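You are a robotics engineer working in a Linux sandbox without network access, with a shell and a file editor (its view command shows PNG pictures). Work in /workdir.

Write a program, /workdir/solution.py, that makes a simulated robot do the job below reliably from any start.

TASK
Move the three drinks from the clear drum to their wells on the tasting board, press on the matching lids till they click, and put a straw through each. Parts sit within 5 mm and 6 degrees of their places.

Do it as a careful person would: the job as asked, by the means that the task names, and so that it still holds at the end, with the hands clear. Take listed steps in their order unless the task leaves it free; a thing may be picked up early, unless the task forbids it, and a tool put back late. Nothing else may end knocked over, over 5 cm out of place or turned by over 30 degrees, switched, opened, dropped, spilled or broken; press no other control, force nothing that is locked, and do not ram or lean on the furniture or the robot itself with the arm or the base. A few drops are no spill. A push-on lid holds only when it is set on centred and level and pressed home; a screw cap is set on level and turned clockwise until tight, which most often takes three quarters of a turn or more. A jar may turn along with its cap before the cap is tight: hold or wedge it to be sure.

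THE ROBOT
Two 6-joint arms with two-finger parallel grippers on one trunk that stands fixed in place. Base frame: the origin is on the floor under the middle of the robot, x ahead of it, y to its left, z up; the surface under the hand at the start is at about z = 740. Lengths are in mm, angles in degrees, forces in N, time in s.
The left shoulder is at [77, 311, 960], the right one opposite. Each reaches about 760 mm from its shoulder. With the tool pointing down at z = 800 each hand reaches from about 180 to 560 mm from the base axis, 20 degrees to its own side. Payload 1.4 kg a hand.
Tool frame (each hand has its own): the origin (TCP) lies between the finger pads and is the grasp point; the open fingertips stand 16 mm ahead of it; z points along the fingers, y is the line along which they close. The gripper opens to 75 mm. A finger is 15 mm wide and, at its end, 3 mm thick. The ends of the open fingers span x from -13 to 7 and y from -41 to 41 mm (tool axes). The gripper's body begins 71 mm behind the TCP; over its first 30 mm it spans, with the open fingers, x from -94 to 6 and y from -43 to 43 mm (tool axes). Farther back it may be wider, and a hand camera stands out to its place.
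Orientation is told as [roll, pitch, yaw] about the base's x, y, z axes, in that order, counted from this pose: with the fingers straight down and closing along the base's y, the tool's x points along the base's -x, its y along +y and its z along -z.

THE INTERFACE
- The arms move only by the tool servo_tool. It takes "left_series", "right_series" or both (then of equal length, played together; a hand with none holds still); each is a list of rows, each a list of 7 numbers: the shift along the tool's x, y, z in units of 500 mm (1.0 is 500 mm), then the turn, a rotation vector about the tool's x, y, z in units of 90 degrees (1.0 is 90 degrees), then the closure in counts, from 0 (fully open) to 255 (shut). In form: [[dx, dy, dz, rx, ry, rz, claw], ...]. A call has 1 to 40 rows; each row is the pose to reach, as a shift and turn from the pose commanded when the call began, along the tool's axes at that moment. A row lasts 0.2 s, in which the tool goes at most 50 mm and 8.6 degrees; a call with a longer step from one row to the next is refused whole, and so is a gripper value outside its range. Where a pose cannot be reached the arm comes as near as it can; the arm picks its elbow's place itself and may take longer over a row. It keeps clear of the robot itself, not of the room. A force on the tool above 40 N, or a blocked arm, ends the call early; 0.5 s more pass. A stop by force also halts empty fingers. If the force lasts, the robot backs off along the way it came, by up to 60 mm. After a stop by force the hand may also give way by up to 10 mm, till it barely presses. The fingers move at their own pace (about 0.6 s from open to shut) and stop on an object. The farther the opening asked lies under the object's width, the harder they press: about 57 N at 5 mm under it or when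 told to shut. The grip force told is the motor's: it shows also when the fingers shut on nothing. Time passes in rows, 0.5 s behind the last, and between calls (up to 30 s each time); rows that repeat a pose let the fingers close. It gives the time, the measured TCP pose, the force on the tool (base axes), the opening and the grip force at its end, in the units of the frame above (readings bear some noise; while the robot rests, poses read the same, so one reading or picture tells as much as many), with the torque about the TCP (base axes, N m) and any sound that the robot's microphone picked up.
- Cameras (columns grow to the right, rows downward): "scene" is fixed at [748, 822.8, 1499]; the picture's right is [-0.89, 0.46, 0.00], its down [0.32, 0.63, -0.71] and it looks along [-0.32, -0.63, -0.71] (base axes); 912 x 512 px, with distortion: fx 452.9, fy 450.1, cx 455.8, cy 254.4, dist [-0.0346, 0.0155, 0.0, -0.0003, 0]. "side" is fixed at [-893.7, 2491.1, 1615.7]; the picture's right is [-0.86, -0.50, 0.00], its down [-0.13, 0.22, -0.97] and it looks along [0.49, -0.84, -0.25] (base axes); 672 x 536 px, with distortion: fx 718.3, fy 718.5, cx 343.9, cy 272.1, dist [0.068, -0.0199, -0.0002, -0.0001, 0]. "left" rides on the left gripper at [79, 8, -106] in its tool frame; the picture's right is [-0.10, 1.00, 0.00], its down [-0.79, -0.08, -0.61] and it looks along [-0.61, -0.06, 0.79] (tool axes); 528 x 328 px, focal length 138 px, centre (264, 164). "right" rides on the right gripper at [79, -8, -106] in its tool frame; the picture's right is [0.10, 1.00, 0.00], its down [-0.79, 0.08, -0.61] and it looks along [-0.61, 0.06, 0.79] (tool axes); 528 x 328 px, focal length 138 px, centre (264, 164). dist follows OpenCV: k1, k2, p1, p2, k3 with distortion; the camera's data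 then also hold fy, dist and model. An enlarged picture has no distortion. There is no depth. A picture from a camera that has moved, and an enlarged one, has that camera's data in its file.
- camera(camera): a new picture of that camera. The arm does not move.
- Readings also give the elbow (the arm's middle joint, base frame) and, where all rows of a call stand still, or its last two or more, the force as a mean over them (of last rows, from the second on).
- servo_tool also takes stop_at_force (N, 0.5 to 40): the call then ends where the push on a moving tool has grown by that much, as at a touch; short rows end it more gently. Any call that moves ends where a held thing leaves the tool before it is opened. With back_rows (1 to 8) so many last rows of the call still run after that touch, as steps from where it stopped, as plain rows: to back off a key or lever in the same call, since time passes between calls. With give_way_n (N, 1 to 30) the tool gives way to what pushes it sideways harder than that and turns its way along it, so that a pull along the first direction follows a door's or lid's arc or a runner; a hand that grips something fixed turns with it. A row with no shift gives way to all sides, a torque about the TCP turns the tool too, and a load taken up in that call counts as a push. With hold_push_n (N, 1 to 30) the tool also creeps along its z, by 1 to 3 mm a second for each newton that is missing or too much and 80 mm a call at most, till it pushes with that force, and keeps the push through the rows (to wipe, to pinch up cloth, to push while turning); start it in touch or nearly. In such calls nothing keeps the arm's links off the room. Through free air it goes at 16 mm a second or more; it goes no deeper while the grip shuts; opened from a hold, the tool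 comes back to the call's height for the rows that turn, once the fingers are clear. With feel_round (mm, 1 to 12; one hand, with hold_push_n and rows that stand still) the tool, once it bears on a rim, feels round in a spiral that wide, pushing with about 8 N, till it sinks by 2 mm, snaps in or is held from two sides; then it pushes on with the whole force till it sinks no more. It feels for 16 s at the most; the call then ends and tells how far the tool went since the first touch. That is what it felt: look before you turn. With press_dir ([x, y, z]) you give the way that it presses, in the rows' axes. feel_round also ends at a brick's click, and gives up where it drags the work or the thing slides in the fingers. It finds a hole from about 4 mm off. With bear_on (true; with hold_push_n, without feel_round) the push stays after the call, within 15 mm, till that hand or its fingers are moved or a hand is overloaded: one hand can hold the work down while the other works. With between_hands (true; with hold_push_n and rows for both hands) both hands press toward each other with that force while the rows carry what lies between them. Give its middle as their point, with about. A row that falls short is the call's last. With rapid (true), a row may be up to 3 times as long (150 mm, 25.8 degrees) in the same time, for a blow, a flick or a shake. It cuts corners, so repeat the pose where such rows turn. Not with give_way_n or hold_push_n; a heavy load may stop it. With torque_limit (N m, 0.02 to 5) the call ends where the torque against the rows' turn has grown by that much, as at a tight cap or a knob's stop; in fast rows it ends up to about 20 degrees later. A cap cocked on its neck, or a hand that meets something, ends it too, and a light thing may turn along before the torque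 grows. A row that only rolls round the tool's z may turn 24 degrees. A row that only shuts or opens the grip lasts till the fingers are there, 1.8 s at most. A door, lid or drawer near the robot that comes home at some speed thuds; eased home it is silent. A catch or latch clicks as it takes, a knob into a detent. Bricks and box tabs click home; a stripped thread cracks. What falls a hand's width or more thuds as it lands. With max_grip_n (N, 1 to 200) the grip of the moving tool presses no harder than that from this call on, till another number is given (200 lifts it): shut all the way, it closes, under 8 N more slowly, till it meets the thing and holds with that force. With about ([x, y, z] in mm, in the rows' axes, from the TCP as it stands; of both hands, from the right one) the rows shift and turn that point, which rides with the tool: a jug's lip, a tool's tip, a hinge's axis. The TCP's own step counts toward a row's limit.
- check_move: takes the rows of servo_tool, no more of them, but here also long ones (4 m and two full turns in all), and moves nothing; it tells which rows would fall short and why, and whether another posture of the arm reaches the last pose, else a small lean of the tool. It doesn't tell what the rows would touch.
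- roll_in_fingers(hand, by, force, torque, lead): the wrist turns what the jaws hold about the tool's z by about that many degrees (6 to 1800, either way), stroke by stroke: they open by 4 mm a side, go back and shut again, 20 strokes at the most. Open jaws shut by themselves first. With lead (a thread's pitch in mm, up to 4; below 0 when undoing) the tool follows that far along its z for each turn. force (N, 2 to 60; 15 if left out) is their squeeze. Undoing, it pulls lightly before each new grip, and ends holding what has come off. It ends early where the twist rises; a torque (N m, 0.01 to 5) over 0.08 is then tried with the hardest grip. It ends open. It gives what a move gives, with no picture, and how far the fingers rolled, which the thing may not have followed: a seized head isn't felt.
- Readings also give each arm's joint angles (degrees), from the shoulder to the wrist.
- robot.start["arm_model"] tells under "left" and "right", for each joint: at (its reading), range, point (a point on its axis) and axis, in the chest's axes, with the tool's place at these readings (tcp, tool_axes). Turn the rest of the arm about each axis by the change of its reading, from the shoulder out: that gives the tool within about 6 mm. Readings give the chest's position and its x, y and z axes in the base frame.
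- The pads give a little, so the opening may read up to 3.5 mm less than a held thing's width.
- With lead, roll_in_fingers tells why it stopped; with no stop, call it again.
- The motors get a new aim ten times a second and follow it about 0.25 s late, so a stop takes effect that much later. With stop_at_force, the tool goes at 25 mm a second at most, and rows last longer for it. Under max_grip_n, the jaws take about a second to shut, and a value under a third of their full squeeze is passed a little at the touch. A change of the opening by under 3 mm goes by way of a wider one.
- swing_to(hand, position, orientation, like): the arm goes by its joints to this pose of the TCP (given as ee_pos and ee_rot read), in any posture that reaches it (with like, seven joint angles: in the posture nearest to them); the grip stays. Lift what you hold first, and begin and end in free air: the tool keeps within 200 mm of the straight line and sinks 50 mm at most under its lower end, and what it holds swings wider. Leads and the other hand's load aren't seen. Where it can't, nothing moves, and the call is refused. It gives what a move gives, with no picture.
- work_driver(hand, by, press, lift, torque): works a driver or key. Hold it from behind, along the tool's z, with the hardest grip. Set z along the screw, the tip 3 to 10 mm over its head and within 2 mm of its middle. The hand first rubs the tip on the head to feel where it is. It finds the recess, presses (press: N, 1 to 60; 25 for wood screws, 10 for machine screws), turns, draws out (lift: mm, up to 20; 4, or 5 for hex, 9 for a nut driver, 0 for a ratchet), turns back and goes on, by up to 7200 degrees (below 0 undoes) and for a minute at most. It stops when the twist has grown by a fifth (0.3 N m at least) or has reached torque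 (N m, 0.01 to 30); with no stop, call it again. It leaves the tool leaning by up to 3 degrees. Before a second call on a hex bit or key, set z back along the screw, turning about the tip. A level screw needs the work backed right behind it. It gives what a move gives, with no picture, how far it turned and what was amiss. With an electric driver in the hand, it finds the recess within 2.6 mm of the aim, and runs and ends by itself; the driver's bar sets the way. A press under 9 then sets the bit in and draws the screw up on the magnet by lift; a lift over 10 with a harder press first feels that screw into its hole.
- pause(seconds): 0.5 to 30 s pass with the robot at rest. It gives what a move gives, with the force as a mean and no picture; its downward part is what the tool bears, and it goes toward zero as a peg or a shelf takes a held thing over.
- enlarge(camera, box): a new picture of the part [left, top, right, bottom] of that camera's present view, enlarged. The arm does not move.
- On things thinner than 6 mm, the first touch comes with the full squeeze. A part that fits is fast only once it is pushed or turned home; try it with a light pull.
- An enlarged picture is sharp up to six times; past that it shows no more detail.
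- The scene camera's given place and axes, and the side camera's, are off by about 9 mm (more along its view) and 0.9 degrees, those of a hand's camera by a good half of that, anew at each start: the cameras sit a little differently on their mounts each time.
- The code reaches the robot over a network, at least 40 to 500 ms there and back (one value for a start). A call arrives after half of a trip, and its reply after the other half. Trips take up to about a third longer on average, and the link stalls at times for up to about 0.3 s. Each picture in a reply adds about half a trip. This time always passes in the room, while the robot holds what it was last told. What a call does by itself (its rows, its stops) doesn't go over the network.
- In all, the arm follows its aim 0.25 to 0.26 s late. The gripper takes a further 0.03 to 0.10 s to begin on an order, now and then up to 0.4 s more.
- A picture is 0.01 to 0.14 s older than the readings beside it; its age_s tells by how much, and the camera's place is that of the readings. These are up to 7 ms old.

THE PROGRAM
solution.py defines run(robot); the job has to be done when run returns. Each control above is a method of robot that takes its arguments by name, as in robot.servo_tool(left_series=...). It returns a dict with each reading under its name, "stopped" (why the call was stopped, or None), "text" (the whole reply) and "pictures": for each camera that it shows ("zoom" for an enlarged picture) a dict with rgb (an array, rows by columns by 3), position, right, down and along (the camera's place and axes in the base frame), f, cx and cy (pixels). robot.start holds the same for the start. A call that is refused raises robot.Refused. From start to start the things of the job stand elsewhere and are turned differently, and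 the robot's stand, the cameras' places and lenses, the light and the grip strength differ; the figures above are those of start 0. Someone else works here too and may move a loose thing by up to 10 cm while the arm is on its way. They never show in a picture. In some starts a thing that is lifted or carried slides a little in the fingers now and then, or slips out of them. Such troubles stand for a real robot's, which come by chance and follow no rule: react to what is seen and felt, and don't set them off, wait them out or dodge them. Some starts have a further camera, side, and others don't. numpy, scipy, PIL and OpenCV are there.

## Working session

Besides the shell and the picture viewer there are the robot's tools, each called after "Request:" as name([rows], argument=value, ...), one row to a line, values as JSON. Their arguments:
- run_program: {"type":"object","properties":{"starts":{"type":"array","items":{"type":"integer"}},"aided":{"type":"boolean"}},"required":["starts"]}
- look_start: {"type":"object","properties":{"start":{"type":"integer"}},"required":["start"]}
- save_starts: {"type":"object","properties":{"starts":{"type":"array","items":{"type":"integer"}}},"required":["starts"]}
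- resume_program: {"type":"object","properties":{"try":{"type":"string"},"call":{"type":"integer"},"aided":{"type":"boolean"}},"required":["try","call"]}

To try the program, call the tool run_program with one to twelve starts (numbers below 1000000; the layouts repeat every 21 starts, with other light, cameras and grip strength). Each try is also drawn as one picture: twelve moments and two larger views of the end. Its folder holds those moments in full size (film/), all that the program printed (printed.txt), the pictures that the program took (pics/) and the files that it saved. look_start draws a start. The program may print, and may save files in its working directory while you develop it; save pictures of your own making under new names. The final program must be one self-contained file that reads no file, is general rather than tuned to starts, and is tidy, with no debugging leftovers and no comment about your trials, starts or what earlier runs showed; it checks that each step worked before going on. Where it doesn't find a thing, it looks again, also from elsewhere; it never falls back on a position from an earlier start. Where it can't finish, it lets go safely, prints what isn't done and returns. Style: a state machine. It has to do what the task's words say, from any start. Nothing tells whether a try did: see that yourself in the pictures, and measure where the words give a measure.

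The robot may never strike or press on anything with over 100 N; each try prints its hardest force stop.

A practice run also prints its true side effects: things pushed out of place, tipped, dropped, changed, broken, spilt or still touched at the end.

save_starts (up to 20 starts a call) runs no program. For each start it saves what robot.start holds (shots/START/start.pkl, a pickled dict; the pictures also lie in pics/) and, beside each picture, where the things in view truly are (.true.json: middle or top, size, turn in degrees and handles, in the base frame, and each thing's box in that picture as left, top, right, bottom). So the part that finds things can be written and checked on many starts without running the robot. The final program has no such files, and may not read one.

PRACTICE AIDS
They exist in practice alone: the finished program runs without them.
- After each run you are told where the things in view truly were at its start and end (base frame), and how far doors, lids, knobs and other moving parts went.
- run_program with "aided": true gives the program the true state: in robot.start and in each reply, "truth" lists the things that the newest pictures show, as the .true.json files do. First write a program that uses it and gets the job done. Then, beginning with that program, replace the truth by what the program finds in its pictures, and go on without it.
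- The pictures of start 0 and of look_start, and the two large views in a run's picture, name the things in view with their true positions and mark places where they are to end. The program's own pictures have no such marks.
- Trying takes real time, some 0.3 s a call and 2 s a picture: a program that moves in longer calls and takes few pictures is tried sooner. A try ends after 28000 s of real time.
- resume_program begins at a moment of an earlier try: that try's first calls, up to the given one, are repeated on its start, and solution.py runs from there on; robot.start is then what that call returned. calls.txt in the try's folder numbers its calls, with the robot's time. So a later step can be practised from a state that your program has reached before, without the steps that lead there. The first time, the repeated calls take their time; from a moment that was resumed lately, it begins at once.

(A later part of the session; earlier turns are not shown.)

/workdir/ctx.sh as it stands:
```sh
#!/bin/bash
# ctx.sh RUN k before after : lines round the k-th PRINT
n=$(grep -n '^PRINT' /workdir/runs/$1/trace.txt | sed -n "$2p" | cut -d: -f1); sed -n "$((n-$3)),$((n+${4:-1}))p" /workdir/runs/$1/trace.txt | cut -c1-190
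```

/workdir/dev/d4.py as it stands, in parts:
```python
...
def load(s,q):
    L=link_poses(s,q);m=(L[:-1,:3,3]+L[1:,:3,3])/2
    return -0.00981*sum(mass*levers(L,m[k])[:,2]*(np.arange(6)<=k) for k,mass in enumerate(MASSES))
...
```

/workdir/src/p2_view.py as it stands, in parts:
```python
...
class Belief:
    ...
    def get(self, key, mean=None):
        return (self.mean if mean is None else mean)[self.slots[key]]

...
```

```bash
cd /workdir && ./ctx.sh 024_start3 2 32 75
```

```text
  409 travel right [ 311.6 -422.4  917.2] grip-part [-1.6  3.3 41.9] w 28.0
  411 look right:  (2 ok)
  411 look scene:  (2 ok)
GRASP call 411 t 580.0 
  412 look right: block True 0.83 0.88 1 n66  | straw True 0.90 0.97 1 n59 err[-5.   0.2 -0.1] tilt 0.2/0 
  413 glide  grip-part [-0.2 -0.2 29. ] w 28.0
  414 look right: block True 0.80 0.86 1 n64  | straw True 0.94 0.95 0 n59 err[-4.7  0.1 -0.1] tilt 0.2/0 
  415 glide  grip-part [ 0.2 -1.2 -1.1] w 28.0
  416 look right: block True 0.73 0.80 0 n65  | straw True 0.97 1.00 1 n59 err[-4.6 -0.   0. ] tilt 0.3/0 
  423 poise False grip-part [-0.2  0.4  0.1] w 28.0
  424 look right: block True 0.75 0.80 2 n61  | straw True 0.98 0.98 1 n59 err[-4.4 -0.3  0. ] tilt 0.4/0 
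  424 poise True grip-part [-0.   1.2 -0.1] w 28.0
  425 grip 0 grip-part [-0.2  0.4  0.1] w 5.3
  426 glide  part-target [-310.7 -212.7   53.6] lean 0.2 w 5.3
  427 look right: straw True 0.90 0.99 0 n70 err[-5.1  0.5  1. ] tilt 0.8/1 
BRING call 427 t 601.4 
  428 travel right [ 624.7 -220.   991.1] part-target [  0.1  -3.9 110. ] lean 0.5 w 5.3
  430 look right:  (0 ok)
  430 look scene:  (2 ok)
ENTER call 430 t 609.0 
  431 look right: board None err[-7.1  3.2 -0.1] tilt 0.3/0 | lime cup None err[-6.7  2.3  0.1] tilt 0.2/0 | green lid True 0.94 0.96 1 n67 err[-6.9  2.4 -0. ] tilt 0.1/0 | straw True 0.80 0
  432 look scene: board True 0.86 0.89 0 n107 err[-7.1  3.2 -0.1] tilt 0.3/0 | lime cup None err[-6.6  2.3  0.1] tilt 0.2/0 | green lid True 0.76 0.83 1 n96 err[-6.4  2.8 -0.2] tilt 0.1/0 | 
  440 poise False part-target [  1.5   0.7 106.5] lean 1.4 w 5.3
  441 look right: board None err[-7.1  2.8 -0.1] tilt 0.3/0 | lime cup None err[-6.7  1.8  0. ] tilt 0.2/0 | green lid True 0.88 0.95 9 n66 err[-6.6  2.1 -0.4] tilt 0.1/0 | straw True 0.80 0
  442 look scene: board True 0.86 0.92 0 n107 err[-7.   2.8 -0.1] tilt 0.3/0 | lime cup None err[-6.6  1.8  0. ] tilt 0.2/0 | green lid True 0.74 0.82 0 n88 err[-6.4  2.2 -0.4] tilt 0.1/0 | 
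  451 poise False part-target [  1.7   0.3 104.3] lean 0.8 w 5.3
  452 look right: board None err[-7.1  2.8 -0.1] tilt 0.3/0 | lime cup None err[-6.7  1.8  0. ] tilt 0.2/0 | green lid True 0.95 0.93 1 n69 err[-6.5  2.2 -0.4] tilt 0.1/0 | straw True 0.82 0
  453 look scene: board True 0.85 0.91 0 n106 err[-7.   2.8 -0.1] tilt 0.3/0 | lime cup None err[-6.6  1.8  0. ] tilt 0.2/0 | green lid True 0.73 0.84 0 n88 err[-6.4  2.2 -0.4] tilt 0.1/0 | 
  453 poise True part-target [  1.9  -0.  104.6] lean 0.7 w 5.3
  454 lower  part-target [ 0.1 -0.9 95.4] lean 0.6 w 5.3
  455 look right: board None err[-7.3  2.6 -0.1] tilt 0.3/0 | lime cup None err[-6.9  1.6  0. ] tilt 0.2/0 | green lid True 0.78 0.78 4 n85 err[-6.7  1.9 -0.4] tilt 0.1/0 | straw True 0.85 0
  456 look scene: board True 0.86 0.92 0 n105 err[-7.3  2.7 -0.1] tilt 0.3/0 | lime cup None err[-6.9  1.6  0. ] tilt 0.2/0 | green lid True 0.74 0.86 0 n88 err[-6.7  2.  -0.4] tilt 0.1/0 | 
PRINT enter: the straw has not found its way in
   trouble pics 457 458
RECOVER call 458 t 639.1 
  459 glide  part-target [  0.9  -1.8 118. ] lean 0.3 w 5.3
  460 look right: straw True 0.81 0.94 0 n70 err[-3.4  1.9 -0.1] tilt 0.8/0 
REDIRECT call 460 t 642.9 
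BRING call 460 t 642.9 
  461 travel right [ 625.6 -217.6 1001.6] part-target [  4.2   0.  120.8] lean 0.9 w 5.3
  463 look right:  (0 ok)
  463 look scene:  (2 ok)
ENTER call 463 t 645.2 
  464 look right: board None err[-7.3  2.8 -0.1] tilt 0.3/0 | lime cup None err[-6.9  1.8  0. ] tilt 0.2/0 | green lid True 0.97 0.98 4 n62 err[-6.8  2.  -0.4] tilt 0.1/0 | straw True 0.88 0
  465 look scene: board True 0.86 0.93 0 n106 err[-7.2  2.8 -0.1] tilt 0.3/0 | lime cup None err[-6.8  1.8  0. ] tilt 0.2/0 | green lid True 0.76 0.82 0 n96 err[-6.6  2.1 -0.4] tilt 0.1/0 | 
  472 poise False part-target [  1.    0.2 104.6] lean 1.0 w 5.3
  473 look right: board None err[-7.2  2.8 -0.1] tilt 0.3/0 | lime cup None err[-6.8  1.7  0. ] tilt 0.2/0 | green lid True 0.95 0.93 0 n69 err[-6.6  1.9 -0.5] tilt 0.1/0 | straw True 0.94 1
  474 look scene: board True 0.86 0.91 0 n105 err[-7.2  2.8 -0.1] tilt 0.3/0 | lime cup None err[-6.7  1.7  0. ] tilt 0.2/0 | green lid True 0.74 0.84 0 n89 err[-6.5  2.  -0.5] tilt 0.1/0 | 
  474 poise True part-target [  1.2   0.8 104.6] lean 1.1 w 5.3
  475 lower  part-target [-1.4  0.7 90.9] lean 0.6 w 5.3
  476 look right: board None err[-7.2  2.8 -0.1] tilt 0.3/0 | lime cup None err[-5.8  1.9  0. ] tilt 0.2/0 | green lid True 0.79 0.75 1 n85 err[-5.7  2.1 -0.5] tilt 0.1/0 | straw True 0.89 0
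  477 look scene: board True 0.85 0.92 0 n106 err[-7.2  2.8 -0.1] tilt 0.3/0 | lime cup None err[-6.   1.8  0. ] tilt 0.2/0 | green lid True 0.73 0.82 1 n88 err[-5.9  2.  -0.5] tilt 0.1/0 | 
SINK call 477 t 661.0 
  478 glide  part-target [0.6 1.  8.5] lean 0.4 w 5.3
  479 look right: board None err[-7.2  3.2 -0.1] tilt 0.3/0 | lime cup True 0.82 0.86 2 n42 err[-6.9  2.3  0. ] tilt 0.2/0 | green lid True 0.80 0.88 1 n100 err[-7.   2.4 -0.5] tilt 0.1/0 | 
  488 poise False part-target [1.9 0.8 7.6] lean 0.3 w 5.3
  489 look right: board None err[-7.2  3.2 -0.1] tilt 0.3/0 | lime cup True 0.81 0.86 1 n42 err[-6.8  2.4  0. ] tilt 0.2/0 | green lid True 0.80 0.90 0 n102 err[-6.9  2.4 -0.5] tilt 0.1/0 | 
  490 look scene: board True 0.91 0.91 1 n175 err[-7.1  3.3 -0.1] tilt 0.3/0 | lime cup True 0.68 0.72 0 n50 err[-6.7  2.3  0. ] tilt 0.2/0 | green lid True 0.75 0.86 1 n90 err[-6.6  2.4 -0.
  490 poise True part-target [1.3 0.5 7.3] lean 0.3 w 5.3
  491 lower  part-target [-0.9  0.2  1.3] lean 0.4 w 5.3
  492 lower  part-target [-1.3  0.8  1.3] lean 0.4 w 5.3
  493 look right: board None err[-7.4  3.4 -0.1] tilt 0.3/0 | lime cup True 0.78 0.86 11 n58 err[-7.1  2.6  0. ] tilt 0.2/0 | green lid True 0.81 0.93 1 n104 err[-7.1  2.6 -0.5] tilt 0.1/0 |
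  494 look scene: board True 0.91 0.91 0 n176 err[-7.4  3.5 -0.1] tilt 0.3/0 | lime cup True 0.71 0.74 0 n47 err[-7.   2.5  0. ] tilt 0.2/0 | green lid True 0.74 0.85 0 n89 err[-6.9  2.6 -0.
LET_GO call 494 t 682.6 
  495 grip 28.0 grip-part [ 1.3 -0.8  2.5] w 28.3
  496 glide  grip-part [ 2.1 -0.7 47.2] w 28.3
CHECK call 496 t 687.8 
  497 look right: board None err[-7.4  3.3 -0.1] tilt 0.3/0 | lime cup True 0.70 0.82 1 n39 err[-7.   2.3  0. ] tilt 0.2/0 | green lid True 0.77 0.71 1 n84 err[-6.9  2.3 -0.6] tilt 0.1/0 | s
  498 travel right [ 240.2 -290.9 1049.8] grip-part [-384.8  -75.9  168.2] w 28.3
  499 look scene: board True 0.91 0.89 0 n204 err[-7.4  3.3 -0.1] tilt 0.3/0 | lime cup True 0.70 0.75 0 n52 err[-7.1  2.4  0. ] tilt 0.2/0 | green lid True 0.73 0.86 0 n88 err[-7.   2.4 -0.
CHECK straw [-0.3  0.4  0.1] 0.4
CHOOSE call 499 t 693.3 
REACH call 501 t 693.3 straw->orange right tilt 24.0 yaws -18 3 cost 0.1 final True
  502 reset_aim  grip-part [-104.8  104.5  173.2] w 28.3
  503 travel right [ 344.1 -392.5  921.2] grip-part [-0.8  2.3 45. ] w 28.3
  505 look right:  (2 ok)
  505 look scene:  (2 ok)
GRASP call 505 t 698.8 
  506 look right: block True 0.91 0.98 0 n53  | straw True 0.80 0.95 0 n59 err[-6.3  0.6 -0.1] tilt 0.1/0 
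  507 glide  grip-part [-0.2  1.2 30.5] w 28.3
  508 look right: block True 0.90 0.96 1 n51  | straw True 0.88 0.95 0 n59 err[-5.9  0.5 -0.2] tilt 0.3/0 
  509 glide  grip-part [-0.4  0.1 -0.5] w 28.3
  510 look right: block True 0.90 0.92 0 n51  | straw True 0.92 0.95 1 n59 err[-5.6  0.3 -0.2] tilt 0.4/0 
  510 poise True grip-part [-0.8  0.2 -0.7] w 28.3
  511 grip 0 grip-part [-0.8 -0.2 -0.6] w 5.3
  512 glide  part-target [-216.7 -122.    54.1] lean 0.2 w 5.3
  513 look right: straw True 0.78 1.00 0 n68 err[-5.3  0.  -0.5] tilt 0.4/0 
BRING call 513 t 710.6 
  514 travel right [ 561.2 -275.4  991.3] part-target [ -0.5  -1.5 109.6] lean 0.8 w 5.3
  516 look right:  (1 ok)
  516 look scene:  (2 ok)
ENTER call 516 t 717.4 
  517 look right: board True 0.76 0.85 2 n89 err[-7.2  3.3 -0.1] tilt 0.3/0 | orange cup None err[-6.1  2.1  0.3] tilt 0.3/0 | orange lid True 0.58 0.78 1 n85 err[-6.   2.3  0.2] tilt 0.0/0 
  518 look scene: board True 1.00 0.83 0 n52 err[-7.2  3.3 -0.1] tilt 0.3/0 | orange cup None err[-6.2  2.2  0.3] tilt 0.3/0 | orange lid True 0.75 0.93 2 n96 err[-5.9  2.5 -0.1] tilt 0.1/0 
  527 poise False part-target [-0.7  0.3 98.3] lean 0.3 w 5.3
  528 look right: board True 0.70 0.85 9 n92 err[-6.9  3.4 -0.1] tilt 0.3/0 | orange cup None err[-5.8  2.2  0.3] tilt 0.3/0 | orange lid True 0.58 0.77 1 n84 err[-5.5  2.4 -0.1] tilt 0.1/0 
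  529 look scene: board True 1.00 0.86 0 n51 err[-6.9  3.3 -0.1] tilt 0.3/0 | orange cup None err[-5.9  2.2  0.3] tilt 0.3/0 | orange lid True 0.72 0.90 0 n93 err[-5.6  2.5 -0.1] tilt 0.1/0 
  534 reset_aim  part-target [  1.1   0.  104.2] lean 0.7 w 5.3
  537 reset_aim  part-target [  8.3   0.4 119.3] lean 3.5 w 5.3
  540 poise False part-target [ -4.5  -0.2 101.8] lean 0.5 w 5.3
  541 look right: board True 0.67 0.76 6 n112 err[-6.9  3.4 -0.1] tilt 0.3/0 | orange cup None err[-5.8  2.1  0.3] tilt 0.3/0 | orange lid True 0.52 0.74 5 n84 err[-5.4  2.2 -0.2] tilt 0.1/0
  542 look scene: board True 1.00 0.84 0 n51 err[-6.8  3.3 -0.1] tilt 0.3/0 | orange cup None err[-5.8  2.2  0.3] tilt 0.3/0 | orange lid True 0.74 0.93 1 n97 err[-5.5  2.4 -0.2] tilt 0.1/0 
  551 poise False part-target [  7.8   0.3 112.2] lean 1.8 w 5.3
  552 look right: board True 0.71 0.86 6 n84 err[-7.2  3.2 -0.1] tilt 0.3/0 | orange cup None err[-6.2  1.9  0.2] tilt 0.3/0 | orange lid True 0.55 0.81 3 n85 err[-6.   2.  -0.2] tilt 0.1/0 
  553 look scene: board True 1.00 0.84 0 n51 err[-7.2  3.1 -0.1] tilt 0.3/0 | orange cup None err[-6.1  1.9  0.2] tilt 0.3/0 | orange lid True 0.75 0.94 0 n100 err[-5.9  2.1 -0.3] tilt 0.2/0
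  562 poise False part-target [  8.1  -0.1 110.2] lean 2.3 w 5.3
  563 look right: board True 0.67 0.88 17 n95 err[-6.6  3.4 -0.1] tilt 0.3/0 | orange cup None err[-5.4  2.2  0.3] tilt 0.3/0 | orange lid True 0.56 0.79 3 n85 err[-5.1  2.3 -0.2] tilt 0.2/0
  564 look scene: board True 1.00 0.84 0 n51 err[-6.4  3.3 -0.1] tilt 0.3/0 | orange cup None err[-5.3  2.1  0.3] tilt 0.3/0 | orange lid True 0.74 0.94 1 n96 err[-5.   2.3 -0.2] tilt 0.2/0 
```

```bash
cd /workdir && ./ctx.sh 024_start0 1 34 45
```

```text
  163 lower  grip-part [ 0.4 -0.4  0.8] w 49.9
  164 look left: orange lid True 0.90 0.97 0 n88 err[-7.8 -7.7 -0.3] tilt 0.1/0 
  165 grip 0 grip-part [1.1 0.  0.8] w 32.4
  166 glide  part-target [ -96.  -211.   -58.1] lean 0.2 w 32.4
  167 look left: orange lid True 0.80 0.96 0 n95 err[-7.6 -8.  -1. ] tilt 0.9/1 
BRING call 167 t 258.6 
  168 travel left [498.8 158.9 876.6] part-target [-1.9  0.4 22.3] lean 0.4 w 32.4
  170 look left:  (4 ok)
  170 look scene:  (3 ok)
ENTER call 170 t 264.4 
  171 look left: board True 0.85 0.85 2 n74 err[-5.6 -8.9 -0.1] tilt 0.2/0 | orange cup True 0.40 0.76 1 n68 err[-5.5 -8.1 -0.2] tilt 0.0/0 | orange lid True 0.69 0.87 0 n95 err[-5.5 -7.8 -1
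  172 look scene: board True 0.86 0.90 1 n214 err[-5.6 -8.9 -0.1] tilt 0.2/0 | orange cup True 0.40 0.78 3 n82 err[-5.9 -8.1  0.1] tilt 0.0/0 | orange lid True 0.71 0.71 1 n68 err[-5.9 -7.8 
  176 poise False part-target [ 2.4 -0.6 13.9] lean 1.3 w 32.4
  177 look left: board True 0.87 0.84 2 n69 err[-5.6 -9.  -0.1] tilt 0.2/0 | orange cup True 0.43 0.78 1 n68 err[-5.8 -8.2  0.2] tilt 0.0/0 | orange lid True 0.68 0.67 8 n73 err[-7.6 -8.1 -2
  178 look scene: board True 0.86 0.88 0 n224 err[-5.7 -9.1 -0.1] tilt 0.2/0 | orange cup True 0.45 0.80 0 n75 err[-5.9 -8.3  0.3] tilt 0.1/0 | orange lid True 0.75 0.45 22 n69 err[-7.1 -7.7
  181 poise False part-target [ 3.  -1.2 16.4] lean 2.0 w 32.4
  182 look left: board True 0.82 0.82 1 n84 err[-5.7 -9.1 -0.1] tilt 0.2/0 | orange cup True 0.32 0.72 1 n65 err[-5.9 -8.2  0.3] tilt 0.1/0 | orange lid True 0.70 0.83 0 n94 err[-5.4 -8.2 -1
  183 look scene: board True 0.86 0.86 0 n221 err[-5.7 -9.1 -0.1] tilt 0.2/0 | orange cup True 0.41 0.80 0 n80 err[-5.9 -8.2  0.3] tilt 0.1/0 | orange lid True 0.72 0.72 2 n67 err[-5.8 -8.1 
  186 poise False part-target [ 1.9 -1.1 13.3] lean 1.0 w 32.4
  187 look left: board True 0.87 0.82 2 n71 err[-5.8 -9.1 -0.1] tilt 0.2/0 | orange cup True 0.40 0.76 1 n68 err[-5.9 -8.3  0.3] tilt 0.1/0 | orange lid True 0.71 0.62 7 n71 err[-7.4 -7.6 -3
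  188 look scene: board True 0.86 0.87 0 n225 err[-5.7 -9.2 -0.1] tilt 0.2/0 | orange cup True 0.43 0.81 0 n74 err[-6.  -8.4  0.3] tilt 0.1/0 | orange lid True 0.80 0.54 16 n69 err[-7.2 -7.1
  189 poise False part-target [ 2.3 -1.2 15.6] lean 1.5 w 32.4
  190 look left: board True 0.82 0.81 1 n80 err[-5.8 -9.4 -0.1] tilt 0.2/0 | orange cup True 0.35 0.73 0 n64 err[-5.9 -8.5  0.3] tilt 0.1/0 | orange lid True 0.70 0.81 0 n95 err[-6.3 -8.1 -1
  191 look scene: board True 0.86 0.88 0 n224 err[-5.7 -9.3 -0.1] tilt 0.2/0 | orange cup True 0.41 0.80 0 n79 err[-5.9 -8.5  0.3] tilt 0.1/0 | orange lid True 0.73 0.74 2 n69 err[-6.5 -8.1 
  196 poise False part-target [ 2.  -1.4 13.6] lean 1.3 w 32.4
  197 look left: board True 0.87 0.88 2 n69 err[-5.7 -9.2 -0.1] tilt 0.2/0 | orange cup True 0.43 0.78 1 n68 err[-5.9 -8.4  0.3] tilt 0.1/0 | orange lid True 0.70 0.77 10 n73 err[-6.8 -7.4 -
  198 look scene: board True 0.86 0.88 0 n223 err[-5.7 -9.3 -0.1] tilt 0.2/0 | orange cup True 0.41 0.79 0 n75 err[-5.9 -8.5  0.4] tilt 0.2/0 | orange lid True 0.76 0.48 11 n69 err[-6.8 -6.9
  200 poise False part-target [ 2.7 -0.7 15.1] lean 1.5 w 32.4
  201 look left: board True 0.81 0.76 1 n71 err[-5.7 -9.4 -0.1] tilt 0.2/0 | orange cup True 0.35 0.70 0 n63 err[-5.8 -8.5  0.4] tilt 0.2/0 | orange lid True 0.66 0.76 0 n93 err[-5.9 -8.7 -0
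  202 look scene: board True 0.87 0.89 0 n225 err[-5.7 -9.4 -0.1] tilt 0.2/0 | orange cup True 0.41 0.80 0 n80 err[-5.8 -8.5  0.4] tilt 0.2/0 | orange lid True 0.74 0.70 2 n71 err[-6.1 -8.6 
  206 poise False part-target [ 2.5 -1.2 13.5] lean 1.5 w 32.4
  207 look left: board True 0.87 0.81 1 n70 err[-5.7 -9.5 -0.1] tilt 0.2/0 | orange cup True 0.42 0.77 1 n69 err[-5.8 -8.6  0.4] tilt 0.2/0 | orange lid True 0.70 0.68 9 n68 err[-6.3 -8.1 -2
  208 look scene: board True 0.86 0.88 0 n226 err[-5.6 -9.6 -0.1] tilt 0.2/0 | orange cup True 0.43 0.80 0 n75 err[-5.9 -8.7  0.4] tilt 0.2/0 | orange lid True 0.77 0.43 16 n69 err[-6.2 -7.7
  209 poise False part-target [ 2.9 -1.3 15.2] lean 1.6 w 32.4
PRINT enter: the left hand does not settle
   trouble pics 210 211
RECOVER call 211 t 329.3 
  212 glide  part-target [ 3.2 -0.9 27.3] lean 1.9 w 32.4
  213 look left: orange lid True 0.72 0.88 0 n94 err[-6.6 -7.7 -0.8] tilt 9.1/9 
REDIRECT call 213 t 332.1 
BRING call 213 t 332.1 
  214 travel left [500.  157.1 880.1] part-target [-0.7 -0.4 25.3] lean 0.3 w 32.4
  216 look left:  (4 ok)
  216 look scene:  (3 ok)
ENTER call 216 t 335.0 
  217 look left: board True 0.85 0.87 1 n71 err[-5.6 -9.3 -0.1] tilt 0.2/0 | orange cup True 0.39 0.78 1 n72 err[-5.8 -8.5  0.4] tilt 0.2/0 | orange lid True 0.68 0.88 0 n95 err[-5.4 -8.  -0
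  218 look scene: board True 0.86 0.88 1 n211 err[-5.6 -9.3 -0.1] tilt 0.2/0 | orange cup True 0.40 0.79 0 n84 err[-5.8 -8.5  0.4] tilt 0.2/0 | orange lid True 0.71 0.78 2 n68 err[-5.8 -8.  
  221 poise False part-target [ 2.8 -1.1 14.2] lean 1.6 w 32.4
  222 look left: board True 0.86 0.78 4 n69 err[-5.6 -9.5 -0.1] tilt 0.2/0 | orange cup True 0.42 0.77 0 n70 err[-5.8 -8.7  0.4] tilt 0.2/0 | orange lid True 0.68 0.64 10 n72 err[-7.1 -8.5 -
  223 look scene: board True 0.87 0.88 0 n224 err[-5.7 -9.6 -0.1] tilt 0.2/0 | orange cup True 0.43 0.80 0 n75 err[-5.9 -8.7  0.4] tilt 0.2/0 | orange lid True 0.76 0.51 19 n69 err[-6.6 -8.1
  224 poise False part-target [ 2.8 -1.1 15.4] lean 1.6 w 32.4
  225 look left: board True 0.82 0.81 1 n79 err[-5.7 -9.6 -0.1] tilt 0.2/0 | orange cup True 0.31 0.67 0 n63 err[-5.8 -8.8  0.4] tilt 0.2/0 | orange lid True 0.68 0.79 0 n94 err[-5.6 -8.9 -1
  226 look scene: board True 0.87 0.89 0 n226 err[-5.6 -9.6 -0.1] tilt 0.2/0 | orange cup True 0.41 0.81 0 n79 err[-5.8 -8.8  0.4] tilt 0.2/0 | orange lid True 0.73 0.72 1 n69 err[-5.8 -8.9 
  229 poise False part-target [ 2.5 -0.9 14.4] lean 1.3 w 32.4
  230 look left: board True 0.86 0.83 1 n69 err[-5.7 -9.6 -0.1] tilt 0.2/0 | orange cup True 0.43 0.77 1 n69 err[-5.8 -8.7  0.4] tilt 0.2/0 | orange lid True 0.70 0.71 12 n70 err[-6.5 -8.2 -
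  231 look scene: board True 0.87 0.88 0 n226 err[-5.6 -9.8 -0.1] tilt 0.2/0 | orange cup True 0.42 0.78 0 n76 err[-5.9 -8.9  0.4] tilt 0.2/0 | orange lid True 0.73 0.47 14 n64 err[-6.3 -7.8
  232 poise False part-target [ 2.3 -0.7 14.1] lean 1.5 w 32.4
  233 look left: board True 0.81 0.79 0 n76 err[-5.6 -9.8 -0.1] tilt 0.2/0 | orange cup True 0.31 0.69 0 n61 err[-5.8 -8.9  0.4] tilt 0.2/0 | orange lid True 0.70 0.74 0 n93 err[-5.9 -9.  -1
  234 look scene: board True 0.87 0.88 0 n225 err[-5.6 -9.8 -0.1] tilt 0.2/0 | orange cup True 0.41 0.81 0 n79 err[-5.8 -8.9  0.4] tilt 0.2/0 | orange lid True 0.73 0.73 3 n70 err[-6.2 -8.9 
  235 poise False part-target [ 2.3 -1.1 13.9] lean 1.2 w 32.4
  236 look left: board True 0.85 0.82 4 n72 err[-5.5 -9.6 -0.1] tilt 0.2/0 | orange cup True 0.42 0.78 1 n69 err[-5.7 -8.6  0.4] tilt 0.2/0 | orange lid True 0.72 0.68 11 n75 err[-7.  -6.7 -
  237 look scene: board True 0.87 0.89 0 n225 err[-5.5 -9.7 -0.1] tilt 0.2/0 | orange cup True 0.42 0.79 0 n76 err[-5.8 -8.8  0.4] tilt 0.2/0 | orange lid True 0.74 0.49 12 n63 err[-6.8 -6.3
  239 poise False part-target [ 2.7 -0.1 14.4] lean 1.4 w 32.4
  240 look left: board True 0.77 0.82 1 n73 err[-5.6 -9.6 -0.1] tilt 0.2/0 | orange cup True 0.32 0.69 0 n61 err[-5.7 -8.7  0.4] tilt 0.2/0 | orange lid True 0.67 0.81 0 n93 err[-5.3 -9.  -0
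  241 look scene: board True 0.86 0.88 0 n225 err[-5.5 -9.6 -0.1] tilt 0.2/0 | orange cup True 0.41 0.81 0 n79 err[-5.7 -8.7  0.4] tilt 0.2/0 | orange lid True 0.73 0.79 3 n70 err[-5.7 -8.9 
  245 poise False part-target [ 2.2 -0.6 13.2] lean 1.2 w 32.4
  246 look left: board True 0.86 0.84 1 n68 err[-5.6 -9.6 -0.1] tilt 0.2/0 | orange cup True 0.42 0.77 1 n69 err[-5.7 -8.7  0.4] tilt 0.2/0 | orange lid True 0.72 0.58 5 n79 err[-6. -8. -2.]
  247 look scene: board True 0.87 0.88 0 n225 err[-5.5 -9.8 -0.1] tilt 0.2/0 | orange cup True 0.43 0.80 0 n75 err[-5.7 -8.9  0.5] tilt 0.2/0 | orange lid True 0.80 0.57 23 n69 err[-6.1 -7.2
  251 poise False part-target [ 2.5 -1.3 15. ] lean 1.2 w 32.4
PRINT enter: the left hand does not settle
   trouble pics 252 253
RECOVER call 253 t 396.9 
  254 glide  part-target [ 3.2 -1.5 27.3] lean 1.6 w 32.4
  255 look left: orange lid True 0.75 0.89 0 n94 err[-5.7 -8.5 -1. ] tilt 5.8/6 
REDIRECT call 255 t 399.7 
BRING call 255 t 399.7 
  256 travel left [500.3 157.3 879.8] part-target [-0.6 -0.2 24.9] lean 0.2 w 32.4
  258 look left:  (4 ok)
  258 look scene:  (3 ok)
ENTER call 258 t 402.4 
```

```bash
cd /workdir && python3 dev/pic.py w460 024_start0:171,177,182,172,178,183 && grep -E '^  (171|177|182|187|190) ' runs/024_start0/trace.txt | sed 's/.*| orange lid/lid/'
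```

```text
lid True 0.69 0.87 0 n95 err[-5.5 -7.8 -1. ] tilt 0.5/1 
lid True 0.68 0.67 8 n73 err[-7.6 -8.1 -2.5] tilt 13.3/1 
lid True 0.70 0.83 0 n94 err[-5.4 -8.2 -1.2] tilt 7.8/9 
lid True 0.71 0.62 7 n71 err[-7.4 -7.6 -3. ] tilt 12.4/1 
lid True 0.70 0.81 0 n95 err[-6.3 -8.1 -1.3] tilt 7.7/8 
```

View /workdir/pics/a.png

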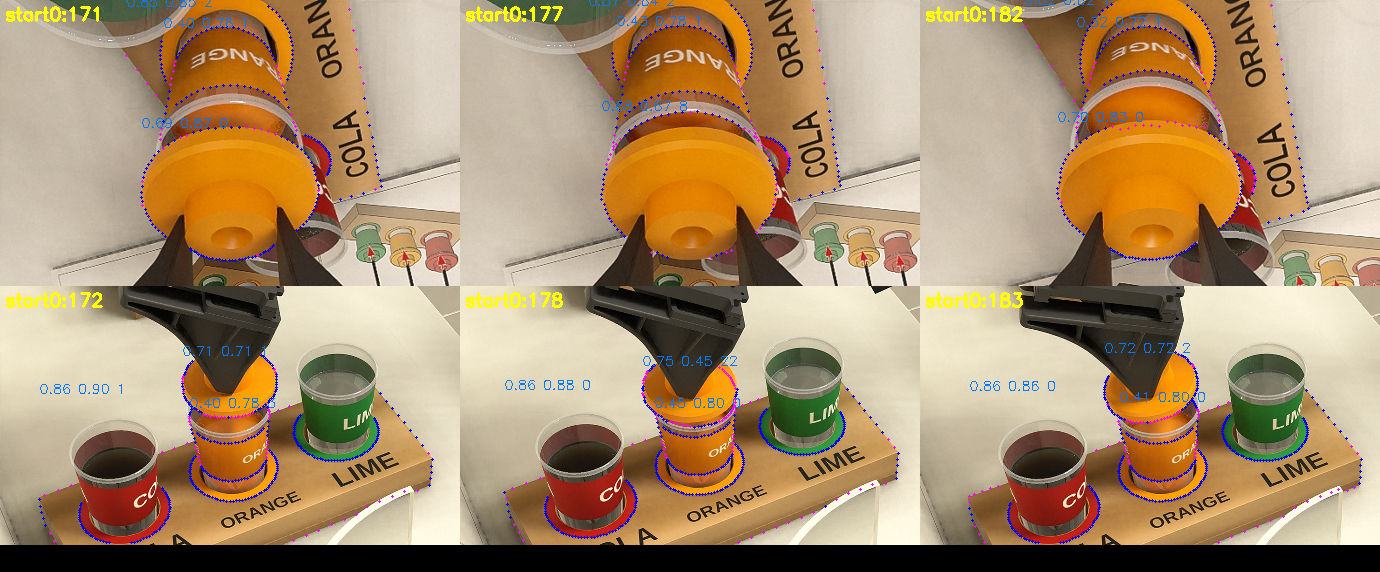

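```bash
cd /workdir && cat > dev/jt.py <<'EOF'
"""jt.py RUN side first last : joint readings and commanded rows"""
import sys,pickle,numpy as np
np.set_printoptions(precision=1,suppress=True,linewidth=200)
r,side,a,b=sys.argv[1],sys.argv[2],int(sys.argv[3]),int(sys.argv[4])
st,REC=pickle.load(open(f'/workdir/runs/{r}/rec.pkl','rb'))
for n in range(a,b+1):
    k,kw,q=REC[n-1]
    if k in('servo_tool','swing_to'):
        rows=np.array(kw.get(side+'_series',np.zeros((1,7))))
        print(n,k[:5],len(rows),'J',np.array(q[side+'_joint angles'])[[0,1,3,4,5,6]],'P',np.array(q[side+'_ee_pos']),'F',np.array(q[side+'_wrist_force']),'last',rows[-1,:3]*500,rows[-1,3:6]*90)
EOF
python3 dev/jt.py 024_start3 right 514 562; python3 dev/jt.py 024_start3 right 428 455
```

```text
514 servo 28 J [ 3.7 40.9 45.9 64.5 92.4  0.7] P [ 570.3 -273.8 1001.6] F [ 8.3 -0.4  4.6] last [-174.6  193.3   19.9] [-11.   -1.1 -18.4]
519 servo 10 J [ 3.8 45.7 37.6 70.9 92.4  0.7] P [ 569.7 -272.7  997.2] F [-6.1 -0.2 -2.9] last [3.8 0.8 6.1] [ 0.   3.6 -0.1]
520 servo 3 J [ 3.7 45.5 37.  71.7 92.3  0.7] P [ 567.9 -273.1 1001.5] F [-7.8 -0.5 -4.2] last [-0.4 -1.2 -0. ] [ 0.  -0.1  0. ]
521 servo 3 J [ 3.7 45.5 35.4 71.5 92.4  0.7] P [ 572.3 -273.2 1009.9] F [-8.6 -0.6 -4.5] last [-0.1 -0.6 -4.4] [-0.1 -0.   0.1]
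522 servo 6 J [ 3.8 46.9 36.2 71.3 92.5  0.7] P [ 572.2 -272.7  993.1] F [-4.4  0.2 -4.3] last [0.6 1.6 4.5] [ 0.1  0.2 -0.1]
523 servo 3 J [ 3.7 47.1 35.2 71.8 92.5  0.7] P [ 572.6 -273.2  996.8] F [5.7 0.7 2.6] last [-1.6 -1.1  3.9] [ 0. -0. -0.]
524 servo 3 J [ 3.7 46.7 35.  72.1 92.2  0.7] P [ 571.7 -272.5 1001.4] F [-5.8 -0.4 -3. ] last [-1.6 -0.8 -2.4] [ 0.  -0.3  0.1]
525 servo 3 J [ 3.7 47.  35.9 72.2 92.2  0.7] P [ 569.2 -273.2  993.5] F [ 0.1 -0.5 -0.6] last [-1.   0.6 -4.2] [-0.3 -0.3  0. ]
526 servo 3 J [ 3.7 45.7 36.2 72.5 92.2  0.7] P [ 566.3 -272.9 1002.3] F [3.9 0.3 2.7] last [ 5.6 -0.1  5.6] [ 0.   1.3 -0. ]
527 servo 5 J [ 3.8 46.5 37.8 71.2 92.2  0.7] P [ 568.4 -272.1  988.9] F [8.8 0.  2.7] last [-1.3  1.3 -3. ] [ 0.2 -0.7 -0.1]
530 servo 7 J [ 3.8 47.5 33.3 73.7 92.4  0.7] P [ 570.  -273.  1001.3] F [-3.4 -0.1 -2.5] last [-1.4 -0.4  0. ] [ 0.   0.4 -0.1]
531 servo 3 J [ 3.6 47.4 34.  73.3 92.4  0.7] P [ 570.1 -274.5  998.8] F [-6.1  0.5 -4. ] last [-1.  -0.9 -3.4] [-0.  -0.3  0.1]
532 servo 3 J [ 3.7 47.2 33.7 72.7 92.4  0.7] P [ 573.2 -273.4 1002.5] F [-4.9  0.  -3.2] last [ 0.9 -1.6  2. ] [0.1 0.1 0.2]
533 servo 5 J [ 3.9 49.1 31.3 75.2 92.4  0.7] P [ 569.6 -271.5  996.6] F [ 2.2  0.4 -0.3] last [-0.   3.   1.3] [-0.1  0.1 -0.2]
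534 swing 1 J [ 3.9 48.7 32.2 74.5 92.4  0.7] P [ 570.  -271.9  995.3] F [-8.2 -1.  -3. ] last [0. 0. 0.] [0. 0. 0.]
535 servo 3 J [ 3.9 49.2 34.  74.2 92.5  0.7] P [ 567.1 -272.3  982.8] F [11.8  0.   4.2] last [-3.2 -0.4 -4.6] [-0.  -1.1  0. ]
536 servo 5 J [ 4.  44.9 35.8 71.1 92.4  0.8] P [ 572.3 -271.  1013.7] F [-2.8  0.2 -0.4] last [-1.1 -0.3 -1.6] [ 0.1 -0.6  0.1]
537 swing 1 J [ 3.9 45.3 35.4 71.9 92.4  0.7] P [ 570.4 -271.8 1010.4] F [6.6 0.  3. ] last [0. 0. 0.] [0. 0. 0.]
538 servo 6 J [ 3.9 48.2 31.8 74.5 92.5  0.7] P [ 570.5 -272.1 1001.6] F [-0.9  0.4 -1.4] last [ 6.  -0.5  7.8] [ 0.1  2.1 -0. ]
539 servo 3 J [ 3.9 49.8 30.7 75.6 92.5  0.7] P [ 569.7 -271.8  992.2] F [9.9 0.6 3.6] last [-2.3 -0.5 -4.1] [ 0.  -0.4 -0. ]
540 servo 3 J [ 3.9 49.5 31.2 76.  92.4  0.7] P [ 566.6 -272.1  992.5] F [8.3 0.2 3.1] last [4.9 0.5 8.1] [ 0.   1.6 -0.1]
543 servo 15 J [ 3.9 39.9 47.4 61.7 92.8  0.7] P [ 576.5 -272.4 1005.6] F [-5.7 -0.8 -3.4] last [-10.4  -0.6  -8.9] [ 0.2 -6.7  0.3]
544 servo 3 J [ 3.8 39.8 47.5 61.9 92.6  0.7] P [ 575.4 -272.4 1005.1] F [-7.4 -1.1 -4. ] last [-1.2 -0.7  0.2] [ 0.1 -0.3  0. ]
545 servo 3 J [ 3.8 40.  46.9 62.1 92.3  0.7] P [ 576.6 -272.  1007.4] F [3.7 0.4 1. ] last [ 1.  -0.1 -0.4] [-0.2  0.2  0.1]
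546 servo 3 J [ 3.8 39.9 47.1 62.1 92.3  0.7] P [ 575.9 -271.7 1007.1] F [-3.7  0.  -3.3] last [-1.7  0.5 -0.9] [-0.3 -0.2  0. ]
547 servo 3 J [ 3.9 39.8 45.9 62.4 92.4  0.7] P [ 577.8 -271.2 1014.1] F [-4.2 -0.5 -3.4] last [ 0.6  0.2 -0.2] [ 0.   0.1 -0. ]
548 servo 5 J [ 4.  39.9 46.8 61.7 92.6  0.7] P [ 578.  -271.  1009.2] F [-7.  -1.7 -4.1] last [1.3 0.4 1.3] [ 0.4  0.3 -0.1]
549 servo 5 J [ 3.8 40.  47.8 62.2 92.5  0.7] P [ 573.6 -272.7 1001.5] F [-5.1 -0.8 -4.2] last [-0.  -0.1  0. ] [ 0.  0. -0.]
550 servo 3 J [ 3.8 39.8 47.6 62.2 92.5  0.7] P [ 573.7 -272.8 1004. ] F [-1.2  0.4 -0.9] last [ 3.4 -0.9  2.1] [-0.2  0.7  0.1]
551 servo 3 J [ 3.8 39.8 47.4 62.2 92.4  0.7] P [ 574.5 -272.3 1005.7] F [-0.6 -0.3 -1.6] last [-1.9 -0.1 -2.5] [-0.  -0.5  0. ]
554 servo 13 J [ 3.9 46.3 34.5 72.5 92.6  0.7] P [ 571.  -272.4 1006.7] F [-8.8 -1.1 -5.2] last [ 8.9 -0.2  4.6] [ 0.2  5.5 -0.2]
555 servo 5 J [ 3.6 47.9 35.2 73.8 92.6  0.7] P [ 565.2 -275.   987.6] F [10.5 -0.2  3.3] last [-0.   0.3 -0. ] [-0. -0. -0.]
556 servo 5 J [ 3.6 47.1 34.8 73.1 92.6  0.7] P [ 568.3 -274.8  996.9] F [9.8 0.5 3.2] last [ 0.   0.1 -0. ] [-0.  0.  0.]
557 servo 3 J [ 3.5 46.8 34.4 72.7 92.1  0.7] P [ 571.  -274.2 1002.2] F [6.3 0.2 2.6] last [ 0. -2. -1.] [ 0.1 -0.1  0.2]
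558 servo 5 J [ 3.7 47.  34.3 73.6 92.5  0.7] P [ 567.9 -273.7  999.9] F [ 1.5 -0.4  0.7] last [-0.  2.  1.] [-0.1  0.1 -0.2]
559 servo 3 J [ 3.5 47.3 33.8 74.3 92.4  0.7] P [ 566.5 -275.3  999.4] F [ 8.1 -0.1  3.8] last [-0.4 -1.  -4. ] [-0.  -0.2  0.1]
560 servo 3 J [ 3.5 48.2 33.6 74.  92.4  0.7] P [ 568.3 -275.6  992.5] F [9.8 0.5 2.8] last [ 1.7 -1.5  0.1] [-0.   0.5  0.1]
561 servo 3 J [ 3.5 46.4 34.9 73.6 92.4  0.7] P [ 565.7 -275.6 1002. ] F [-8.6 -0.5 -4.1] last [0.7 0.1 6.8] [0.  0.4 0. ]
562 servo 5 J [ 3.8 47.7 33.1 73.3 92.5  0.7] P [ 571.9 -273.  1001.2] F [-5.1  0.8 -2.3] last [-2.   2.4 -2.9] [ 0.1 -0.8 -0.3]
428 servo 32 J [ 9.1 37.2 59.1 36.1 92.8  0.7] P [ 631.  -216.2 1008.8] F [3.  0.7 1. ] last [-167.9  343.1   85.1] [-25.6  -1.4 -23.1]
433 servo 7 J [ 9.4 35.7 63.4 32.  92.9  0.8] P [ 631.2 -213.8 1003.6] F [ 3.  -0.2 -0.3] last [4.  2.1 3.3] [ 0.  -1.1 -0.1]
434 servo 3 J [ 9.3 35.7 63.5 32.5 92.6  0.7] P [ 628.9 -214.3 1001.8] F [-2.8 -0.6 -2.9] last [-0.8 -2.   0.4] [ 0.2 -0.2  0.1]
435 servo 3 J [ 9.2 35.7 63.5 32.2 92.3  0.7] P [ 630.5 -213.8 1002.9] F [-3.4 -1.  -1.4] last [ 2.9 -0.2 -0.3] [-0.2  0.6 -0. ]
436 servo 3 J [ 9.1 35.7 63.2 32.1 92.   0.7] P [ 631.1 -214.  1005. ] F [-3.8 -0.6 -1.3] last [-1.6  0.1  0.4] [-0.3 -0.3  0. ]
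437 servo 3 J [ 9.1 35.7 63.1 32.3 91.7  0.7] P [ 630.7 -213.5 1005. ] F [ 0.  -0.5 -1.2] last [-2.3 -0.2 -0.8] [-0.2 -0.4  0.1]
438 servo 3 J [ 9.1 35.7 63.1 32.4 91.6  0.7] P [ 630.6 -213.2 1005.3] F [2.5 0.6 0.6] last [ 0.   0.7 -0.4] [-0.3  0.1 -0. ]
439 servo 3 J [ 9.1 35.7 63.1 32.8 91.7  0.7] P [ 629.4 -213.2 1004. ] F [ 2.7 -0.6  0.8] last [ 0.3  0.3 -0.1] [-0.1  0.1 -0. ]
440 servo 3 J [ 9.  35.7 63.1 32.5 91.6  0.7] P [ 630.3 -213.5 1004.7] F [-1.  -0.2 -2.1] last [ 1.8 -0.1 -0.2] [ 0.1  0.4 -0. ]
443 servo 5 J [ 9.2 35.7 62.9 32.6 92.6  0.5] P [ 630.5 -214.9 1005.3] F [4.5 0.9 1.2] last [ 0.2 -0.9  1.2] [ 1.1 -0.1 -0.4]
444 servo 3 J [ 9.1 35.7 63.1 32.6 92.5  0.6] P [ 630.4 -215.2 1005.2] F [ 2.7  0.7 -0.4] last [-2.3 -0.9 -1.4] [-0.2 -0.3  0.1]
445 servo 3 J [ 9.  35.7 63.1 32.5 92.3  0.5] P [ 630.5 -215.7 1005.1] F [ 1.8  0.  -0.6] last [ 1.1 -0.5  0.3] [-0.   0.2  0.1]
446 servo 3 J [ 9.  35.7 63.  32.5 92.1  0.5] P [ 630.4 -215.3 1005.1] F [3.3 1.3 1.1] last [-0.4 -0.5  0.1] [-0.1 -0.1  0. ]
447 servo 3 J [ 9.  36.4 62.5 32.5 92.1  0.5] P [ 632.8 -215.4 1001.6] F [ 0.8  0.4 -1.3] last [-0.7  0.5 -0.2] [-0.2 -0.1  0. ]
448 servo 3 J [ 9.1 36.4 62.6 32.7 92.1  0.6] P [ 631.7 -214.9 1000.2] F [-1.9  0.1 -1.4] last [ 1.4 -0.1  3.9] [ 0.   0.2 -0. ]
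449 servo 3 J [ 9.1 36.4 62.4 32.7 92.1  0.5] P [ 632.4 -214.4 1002.7] F [-4.9 -0.9 -3.5] last [1.8 0.9 0.2] [-0.   0.4  0. ]
450 servo 3 J [ 9.1 36.4 62.3 33.1 92.3  0.6] P [ 631.4 -214.3 1002.2] F [-0.9  1.  -0.6] last [-1.9  0.1 -0.8] [-0.  -0.3 -0.1]
451 servo 3 J [ 9.1 36.4 62.2 33.2 92.3  0.6] P [ 631.5 -214.5 1002.4] F [ 4.4 -0.1  0.6] last [ 1.2 -0.2 -0.3] [0.2 0.4 0. ]
454 servo 8 J [ 9.  37.2 62.5 33.  92.2  0.5] P [ 631.9 -215.   992.9] F [-2.3  0.  -2.3] last [11.2  0.2 11.2] [ 0.1  1.7 -0.1]
```

```bash
cd /workdir && awk '/^ENTER call 516/,0' runs/024_start3/trace.txt | sed -E 's/(look [a-z]+:).*\| straw/\1 straw/' | grep -v 'look scene' | cut -c1-110 | sed -n 1,125p
```

```text
ENTER call 516 t 717.4 
  517 look right: straw True 0.75 0.91 1 n68 err[0.5 2.7 0.1] tilt 4.2/1 
  527 poise False part-target [-0.7  0.3 98.3] lean 0.3 w 5.3
  528 look right: straw True 0.70 0.93 1 n68 err[ 1.9  2.2 -0.1] tilt 0.5/5 
  534 reset_aim  part-target [  1.1   0.  104.2] lean 0.7 w 5.3
  537 reset_aim  part-target [  8.3   0.4 119.3] lean 3.5 w 5.3
  540 poise False part-target [ -4.5  -0.2 101.8] lean 0.5 w 5.3
  541 look right: straw True 0.74 0.85 0 n68 err[-1.9  1.4 -0.2] tilt 5.5/7 
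  551 poise False part-target [  7.8   0.3 112.2] lean 1.8 w 5.3
  552 look right: straw True 0.69 0.93 1 n68 err[ 1.9  2.3 -0.8] tilt 6.9/1 
  562 poise False part-target [  8.1  -0.1 110.2] lean 2.3 w 5.3
  563 look right: straw True 0.78 0.82 0 n68 err[-1.1  2.6  0.3] tilt 2.0/3 
  568 poise False part-target [  5.1   0.5 106.7] lean 1.3 w 5.3
  569 look right: straw True 0.74 0.85 0 n68 err[-3.3  2.2  0.2] tilt 2.7/1 
  576 poise False part-target [  2.6   0.6 107.3] lean 0.7 w 5.3
  577 look right: straw True 0.70 0.90 1 n68 err[0.8 2.1 1.3] tilt 6.2/0 
  585 reset_aim  part-target [  8.9  -0.3 118.6] lean 3.1 w 5.3
  588 poise False part-target [  3.7  -0.6 110.2] lean 1.9 w 5.1
  589 look right: straw True 0.77 0.90 1 n68 err[ 0.7  2.1 -3.5] tilt 1.5/3 
  599 poise False part-target [ -2.3  -0.1 100.8] lean 0.2 w 5.1
PRINT enter: the right hand does not settle
   trouble pics 600 601
RECOVER call 601 t 835.1 
  602 glide  part-target [ 58.5   4.6 146.8] lean 11.5 w 5.3
  603 look right: straw True 0.79 0.96 0 n68 err[32.2  5.  43.2] tilt 11.4/4 
REDIRECT call 603 t 837.7 
BRING call 603 t 837.7 
PRINT bring: there is no clear way for the right hand
   trouble pics 604 605
RECOVER call 605 t 837.7 
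  606 glide  part-target [110.3   5.4 174.5] lean 21.5 w 5.3
  607 look right: straw True 0.76 0.94 0 n69 err[ 0.9  2.  -3. ] tilt 18.4/14 
REDIRECT call 607 t 841.2 
BRING call 607 t 841.2 
  609 reset_aim  part-target [ 62.    3.5 151.1] lean 13.6 w 5.3
  609 travel right [ 591.5 -272.3 1027.9] part-target [ 62.    3.5 151.1] lean 13.6 w 5.3
  611 look right:  (1 ok)
ENTER call 611 t 845.5 
  612 look right: straw True 0.79 0.97 0 n68 err[-0.6  3.   0.4] tilt 10.7/8 
  614 poise False part-target [  2.5  -0.3 105.5] lean 1.6 w 5.3
  615 look right: straw True 0.86 0.94 0 n68 err[2.7 2.8 0.7] tilt 8.7/2 
  623 poise False part-target [  1.8   0.4 104.1] lean 1.4 w 5.3
  624 look right: straw True 0.80 0.91 0 n68 err[ 2.8  1.8 -0.8] tilt 1.0/6 
  625 poise True part-target [  1.    1.3 103.5] lean 1.0 w 5.3
  626 lower  part-target [-2.1  1.3 94.8] lean 0.5 w 5.3
  627 look right: straw True 0.86 0.98 0 n59 err[ 3.4  2.8 -1.5] tilt 0.5/7 
PRINT enter: the straw has not found its way in
   trouble pics 629 630
RECOVER call 630 t 869.1 
  631 glide  part-target [ -2.    0.2 114. ] lean 0.6 w 5.3
  632 look right: straw True 0.82 0.94 2 n65 err[16.2  2.6  3.6] tilt 10.8/7 
REDIRECT call 632 t 872.8 
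BRING call 632 t 872.8 
PRINT bring: there is no clear way for the right hand
   trouble pics 633 634
RECOVER call 634 t 872.8 
  635 glide  part-target [ 21.7   1.9 116.2] lean 10.6 w 5.3
  636 look right: straw True 0.89 0.95 0 n64 err[16.9  2.7  3. ] tilt 11.1/7 
REDIRECT call 636 t 875.6 
BRING call 636 t 875.6 
PRINT bring: there is no clear way for the right hand
   trouble pics 637 638
RECOVER call 638 t 875.6 
  639 glide  part-target [ 26.1   1.9 120.6] lean 12.0 w 5.3
  640 look right: straw True 0.86 0.92 0 n64 err[16.5  2.6  2.9] tilt 12.3/6 
REDIRECT call 640 t 878.5 
BRING call 640 t 878.5 
PRINT bring: there is no clear way for the right hand
   trouble pics 641 642
RECOVER call 642 t 878.5 
  643 glide  part-target [ 20.9   1.7 112.6] lean 10.9 w 5.3
  644 look right: straw True 0.89 0.69 0 n64 err[19.8  2.7  4.5] tilt 14.8/8 
REDIRECT call 644 t 881.2 
BRING call 644 t 881.2 
  645 travel right [ 345.7 -395.8  992.8] part-target [  3.   -2.1 118.6] lean 1.2 w 5.3
  647 look right:  (2 ok)
ENTER call 647 t 886.8 
  648 look right: straw True 0.95 0.95 1 n64 err[12.4 -4.7 -2.8] tilt 2.6/22 
  654 poise False part-target [ 5.7 -1.6 53.9] lean 1.8 w 5.3
  655 look right: straw True 0.95 0.95 1 n64 err[12.  -5.6 -1.4] tilt 1.7/17 
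  658 poise False part-target [ 5.7 -1.7 53.6] lean 1.7 w 5.3
  659 look right: straw True 0.95 0.95 1 n64 err[12.2 -5.8 -1.5] tilt 1.7/17 
  660 poise True part-target [ 5.7 -2.  53.6] lean 1.7 w 5.3
  661 lower  part-target [-2.2  0.3 38.9] lean 1.1 w 5.3
  662 look right: straw True 1.00 1.00 0 n55 err[12.4 -5.5 -2.2] tilt 1.3/20 
SINK call 663 t 904.7 
  664 glide  part-target [-0.9  0.4  6.1] lean 0.1 w 5.3
  665 look right: straw True 1.00 1.00 0 n39 err[12.1 -5.2 -1.9] tilt 0.2/19 
  674 poise False part-target [-2.1  1.5  1.3] lean 0.4 w 5.3
  675 look right: straw True 0.99 1.00 0 n37 err[11.5 -5.7 -1.6] tilt 0.6/19 
  684 poise False part-target [-2.3  1.4  2. ] lean 0.4 w 5.3
  685 look right: straw True 0.99 0.95 0 n37 err[12.1 -5.1 -2. ] tilt 0.5/19 
  694 poise False part-target [-2.2  1.8  2.8] lean 0.4 w 5.3
  695 look right: straw True 0.97 0.95 0 n37 err[12.  -5.2 -1.5] tilt 0.5/19 
  704 poise False part-target [-2.8  0.6  2.7] lean 0.4 w 5.3
  705 look right: straw True 0.99 1.00 0 n37 err[11.1 -5.3 -2.5] tilt 0.6/19 
  714 poise False part-target [-2.5  1.   3. ] lean 0.5 w 5.3
  715 look right: straw True 0.98 0.95 0 n37 err[11.  -5.6 -2.1] tilt 0.7/19 
  724 poise False part-target [-2.9  1.   3.6] lean 0.7 w 5.3
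  725 look right: straw True 0.99 1.00 0 n37 err[10.8 -5.6 -1.7] tilt 0.9/19 
  734 poise False part-target [-3.8  0.6  3.2] lean 0.4 w 5.3
  735 look right: straw True 0.98 1.00 0 n37 err[11.3 -5.6 -1.8] tilt 0.6/18 
  744 poise False part-target [-3.4  1.6  2.8] lean 0.4 w 5.3
PRINT sink: the right hand does not settle
   trouble pics 745 746
RECOVER call 746 t 1007.9 
  747 glide  part-target [ -3.1   0.7 112.3] lean 0.5 w 5.3
  748 look right: straw True 0.98 1.00 2 n48 err[ 3.8 -3.8 -2.1] tilt 8.2/18 
REDIRECT call 748 t 1012.6 
BRING call 748 t 1012.6 
  749 travel right [ 347.2 -395.9  990.6] part-target [  3.9  -1.9 115.4] lean 0.6 w 5.3
  751 look right:  (2 ok)
ENTER call 751 t 1015.2 
  752 look right: straw True 0.92 0.96 1 n68 err[ 1.  -2.2  0.7] tilt 2.8/10 
  755 poise False part-target [ 3.  -1.2 49.9] lean 1.5 w 5.3
  756 look right: straw True 0.90 0.96 0 n68 err[ 1.8 -2.5  0. ] tilt 1.6/6 
  758 poise False part-target [ 5.3 -1.7 52.9] lean 2.4 w 5.3
  759 look right: straw True 0.91 0.96 0 n68 err[ 1.3 -2.4 -0.3] tilt 2.4/5 
  760 poise True part-target [ 5.7 -1.6 52.9] lean 2.4 w 5.3
  761 lower  part-target [ 0.7 -0.  43.1] lean 0.8 w 5.3
  762 look right: straw True 0.88 0.93 5 n68 err[ 0.7 -2.2 -1. ] tilt 1.1/7 
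PRINT enter: the straw has not found its way in
   trouble pics 764 765
RECOVER call 765 t 1028.0 
  766 glide  part-target [  0.9  -0.6 114.2] lean 0.9 w 5.3
```

```bash
cd /workdir && python3 dev/pic.py w460 024_start3:513,517,528,541,518,529 && grep -E '^  (518|529|542|553) ' runs/024_start3/trace.txt | sed 's/.*| straw/straw/'
```

```text
straw False 0.19 0.88 154 n64 err[0.5 2.8 0. ] tilt 4.3/1 
straw False err[ 1.9  2.2 -0.2] tilt 0.5/5 
straw True 0.89 0.92 10 n65 err[-5.   1.9  0.7] tilt 6.3/6 
straw False err[ 0.9  2.3 -0.8] tilt 6.9/1 
```

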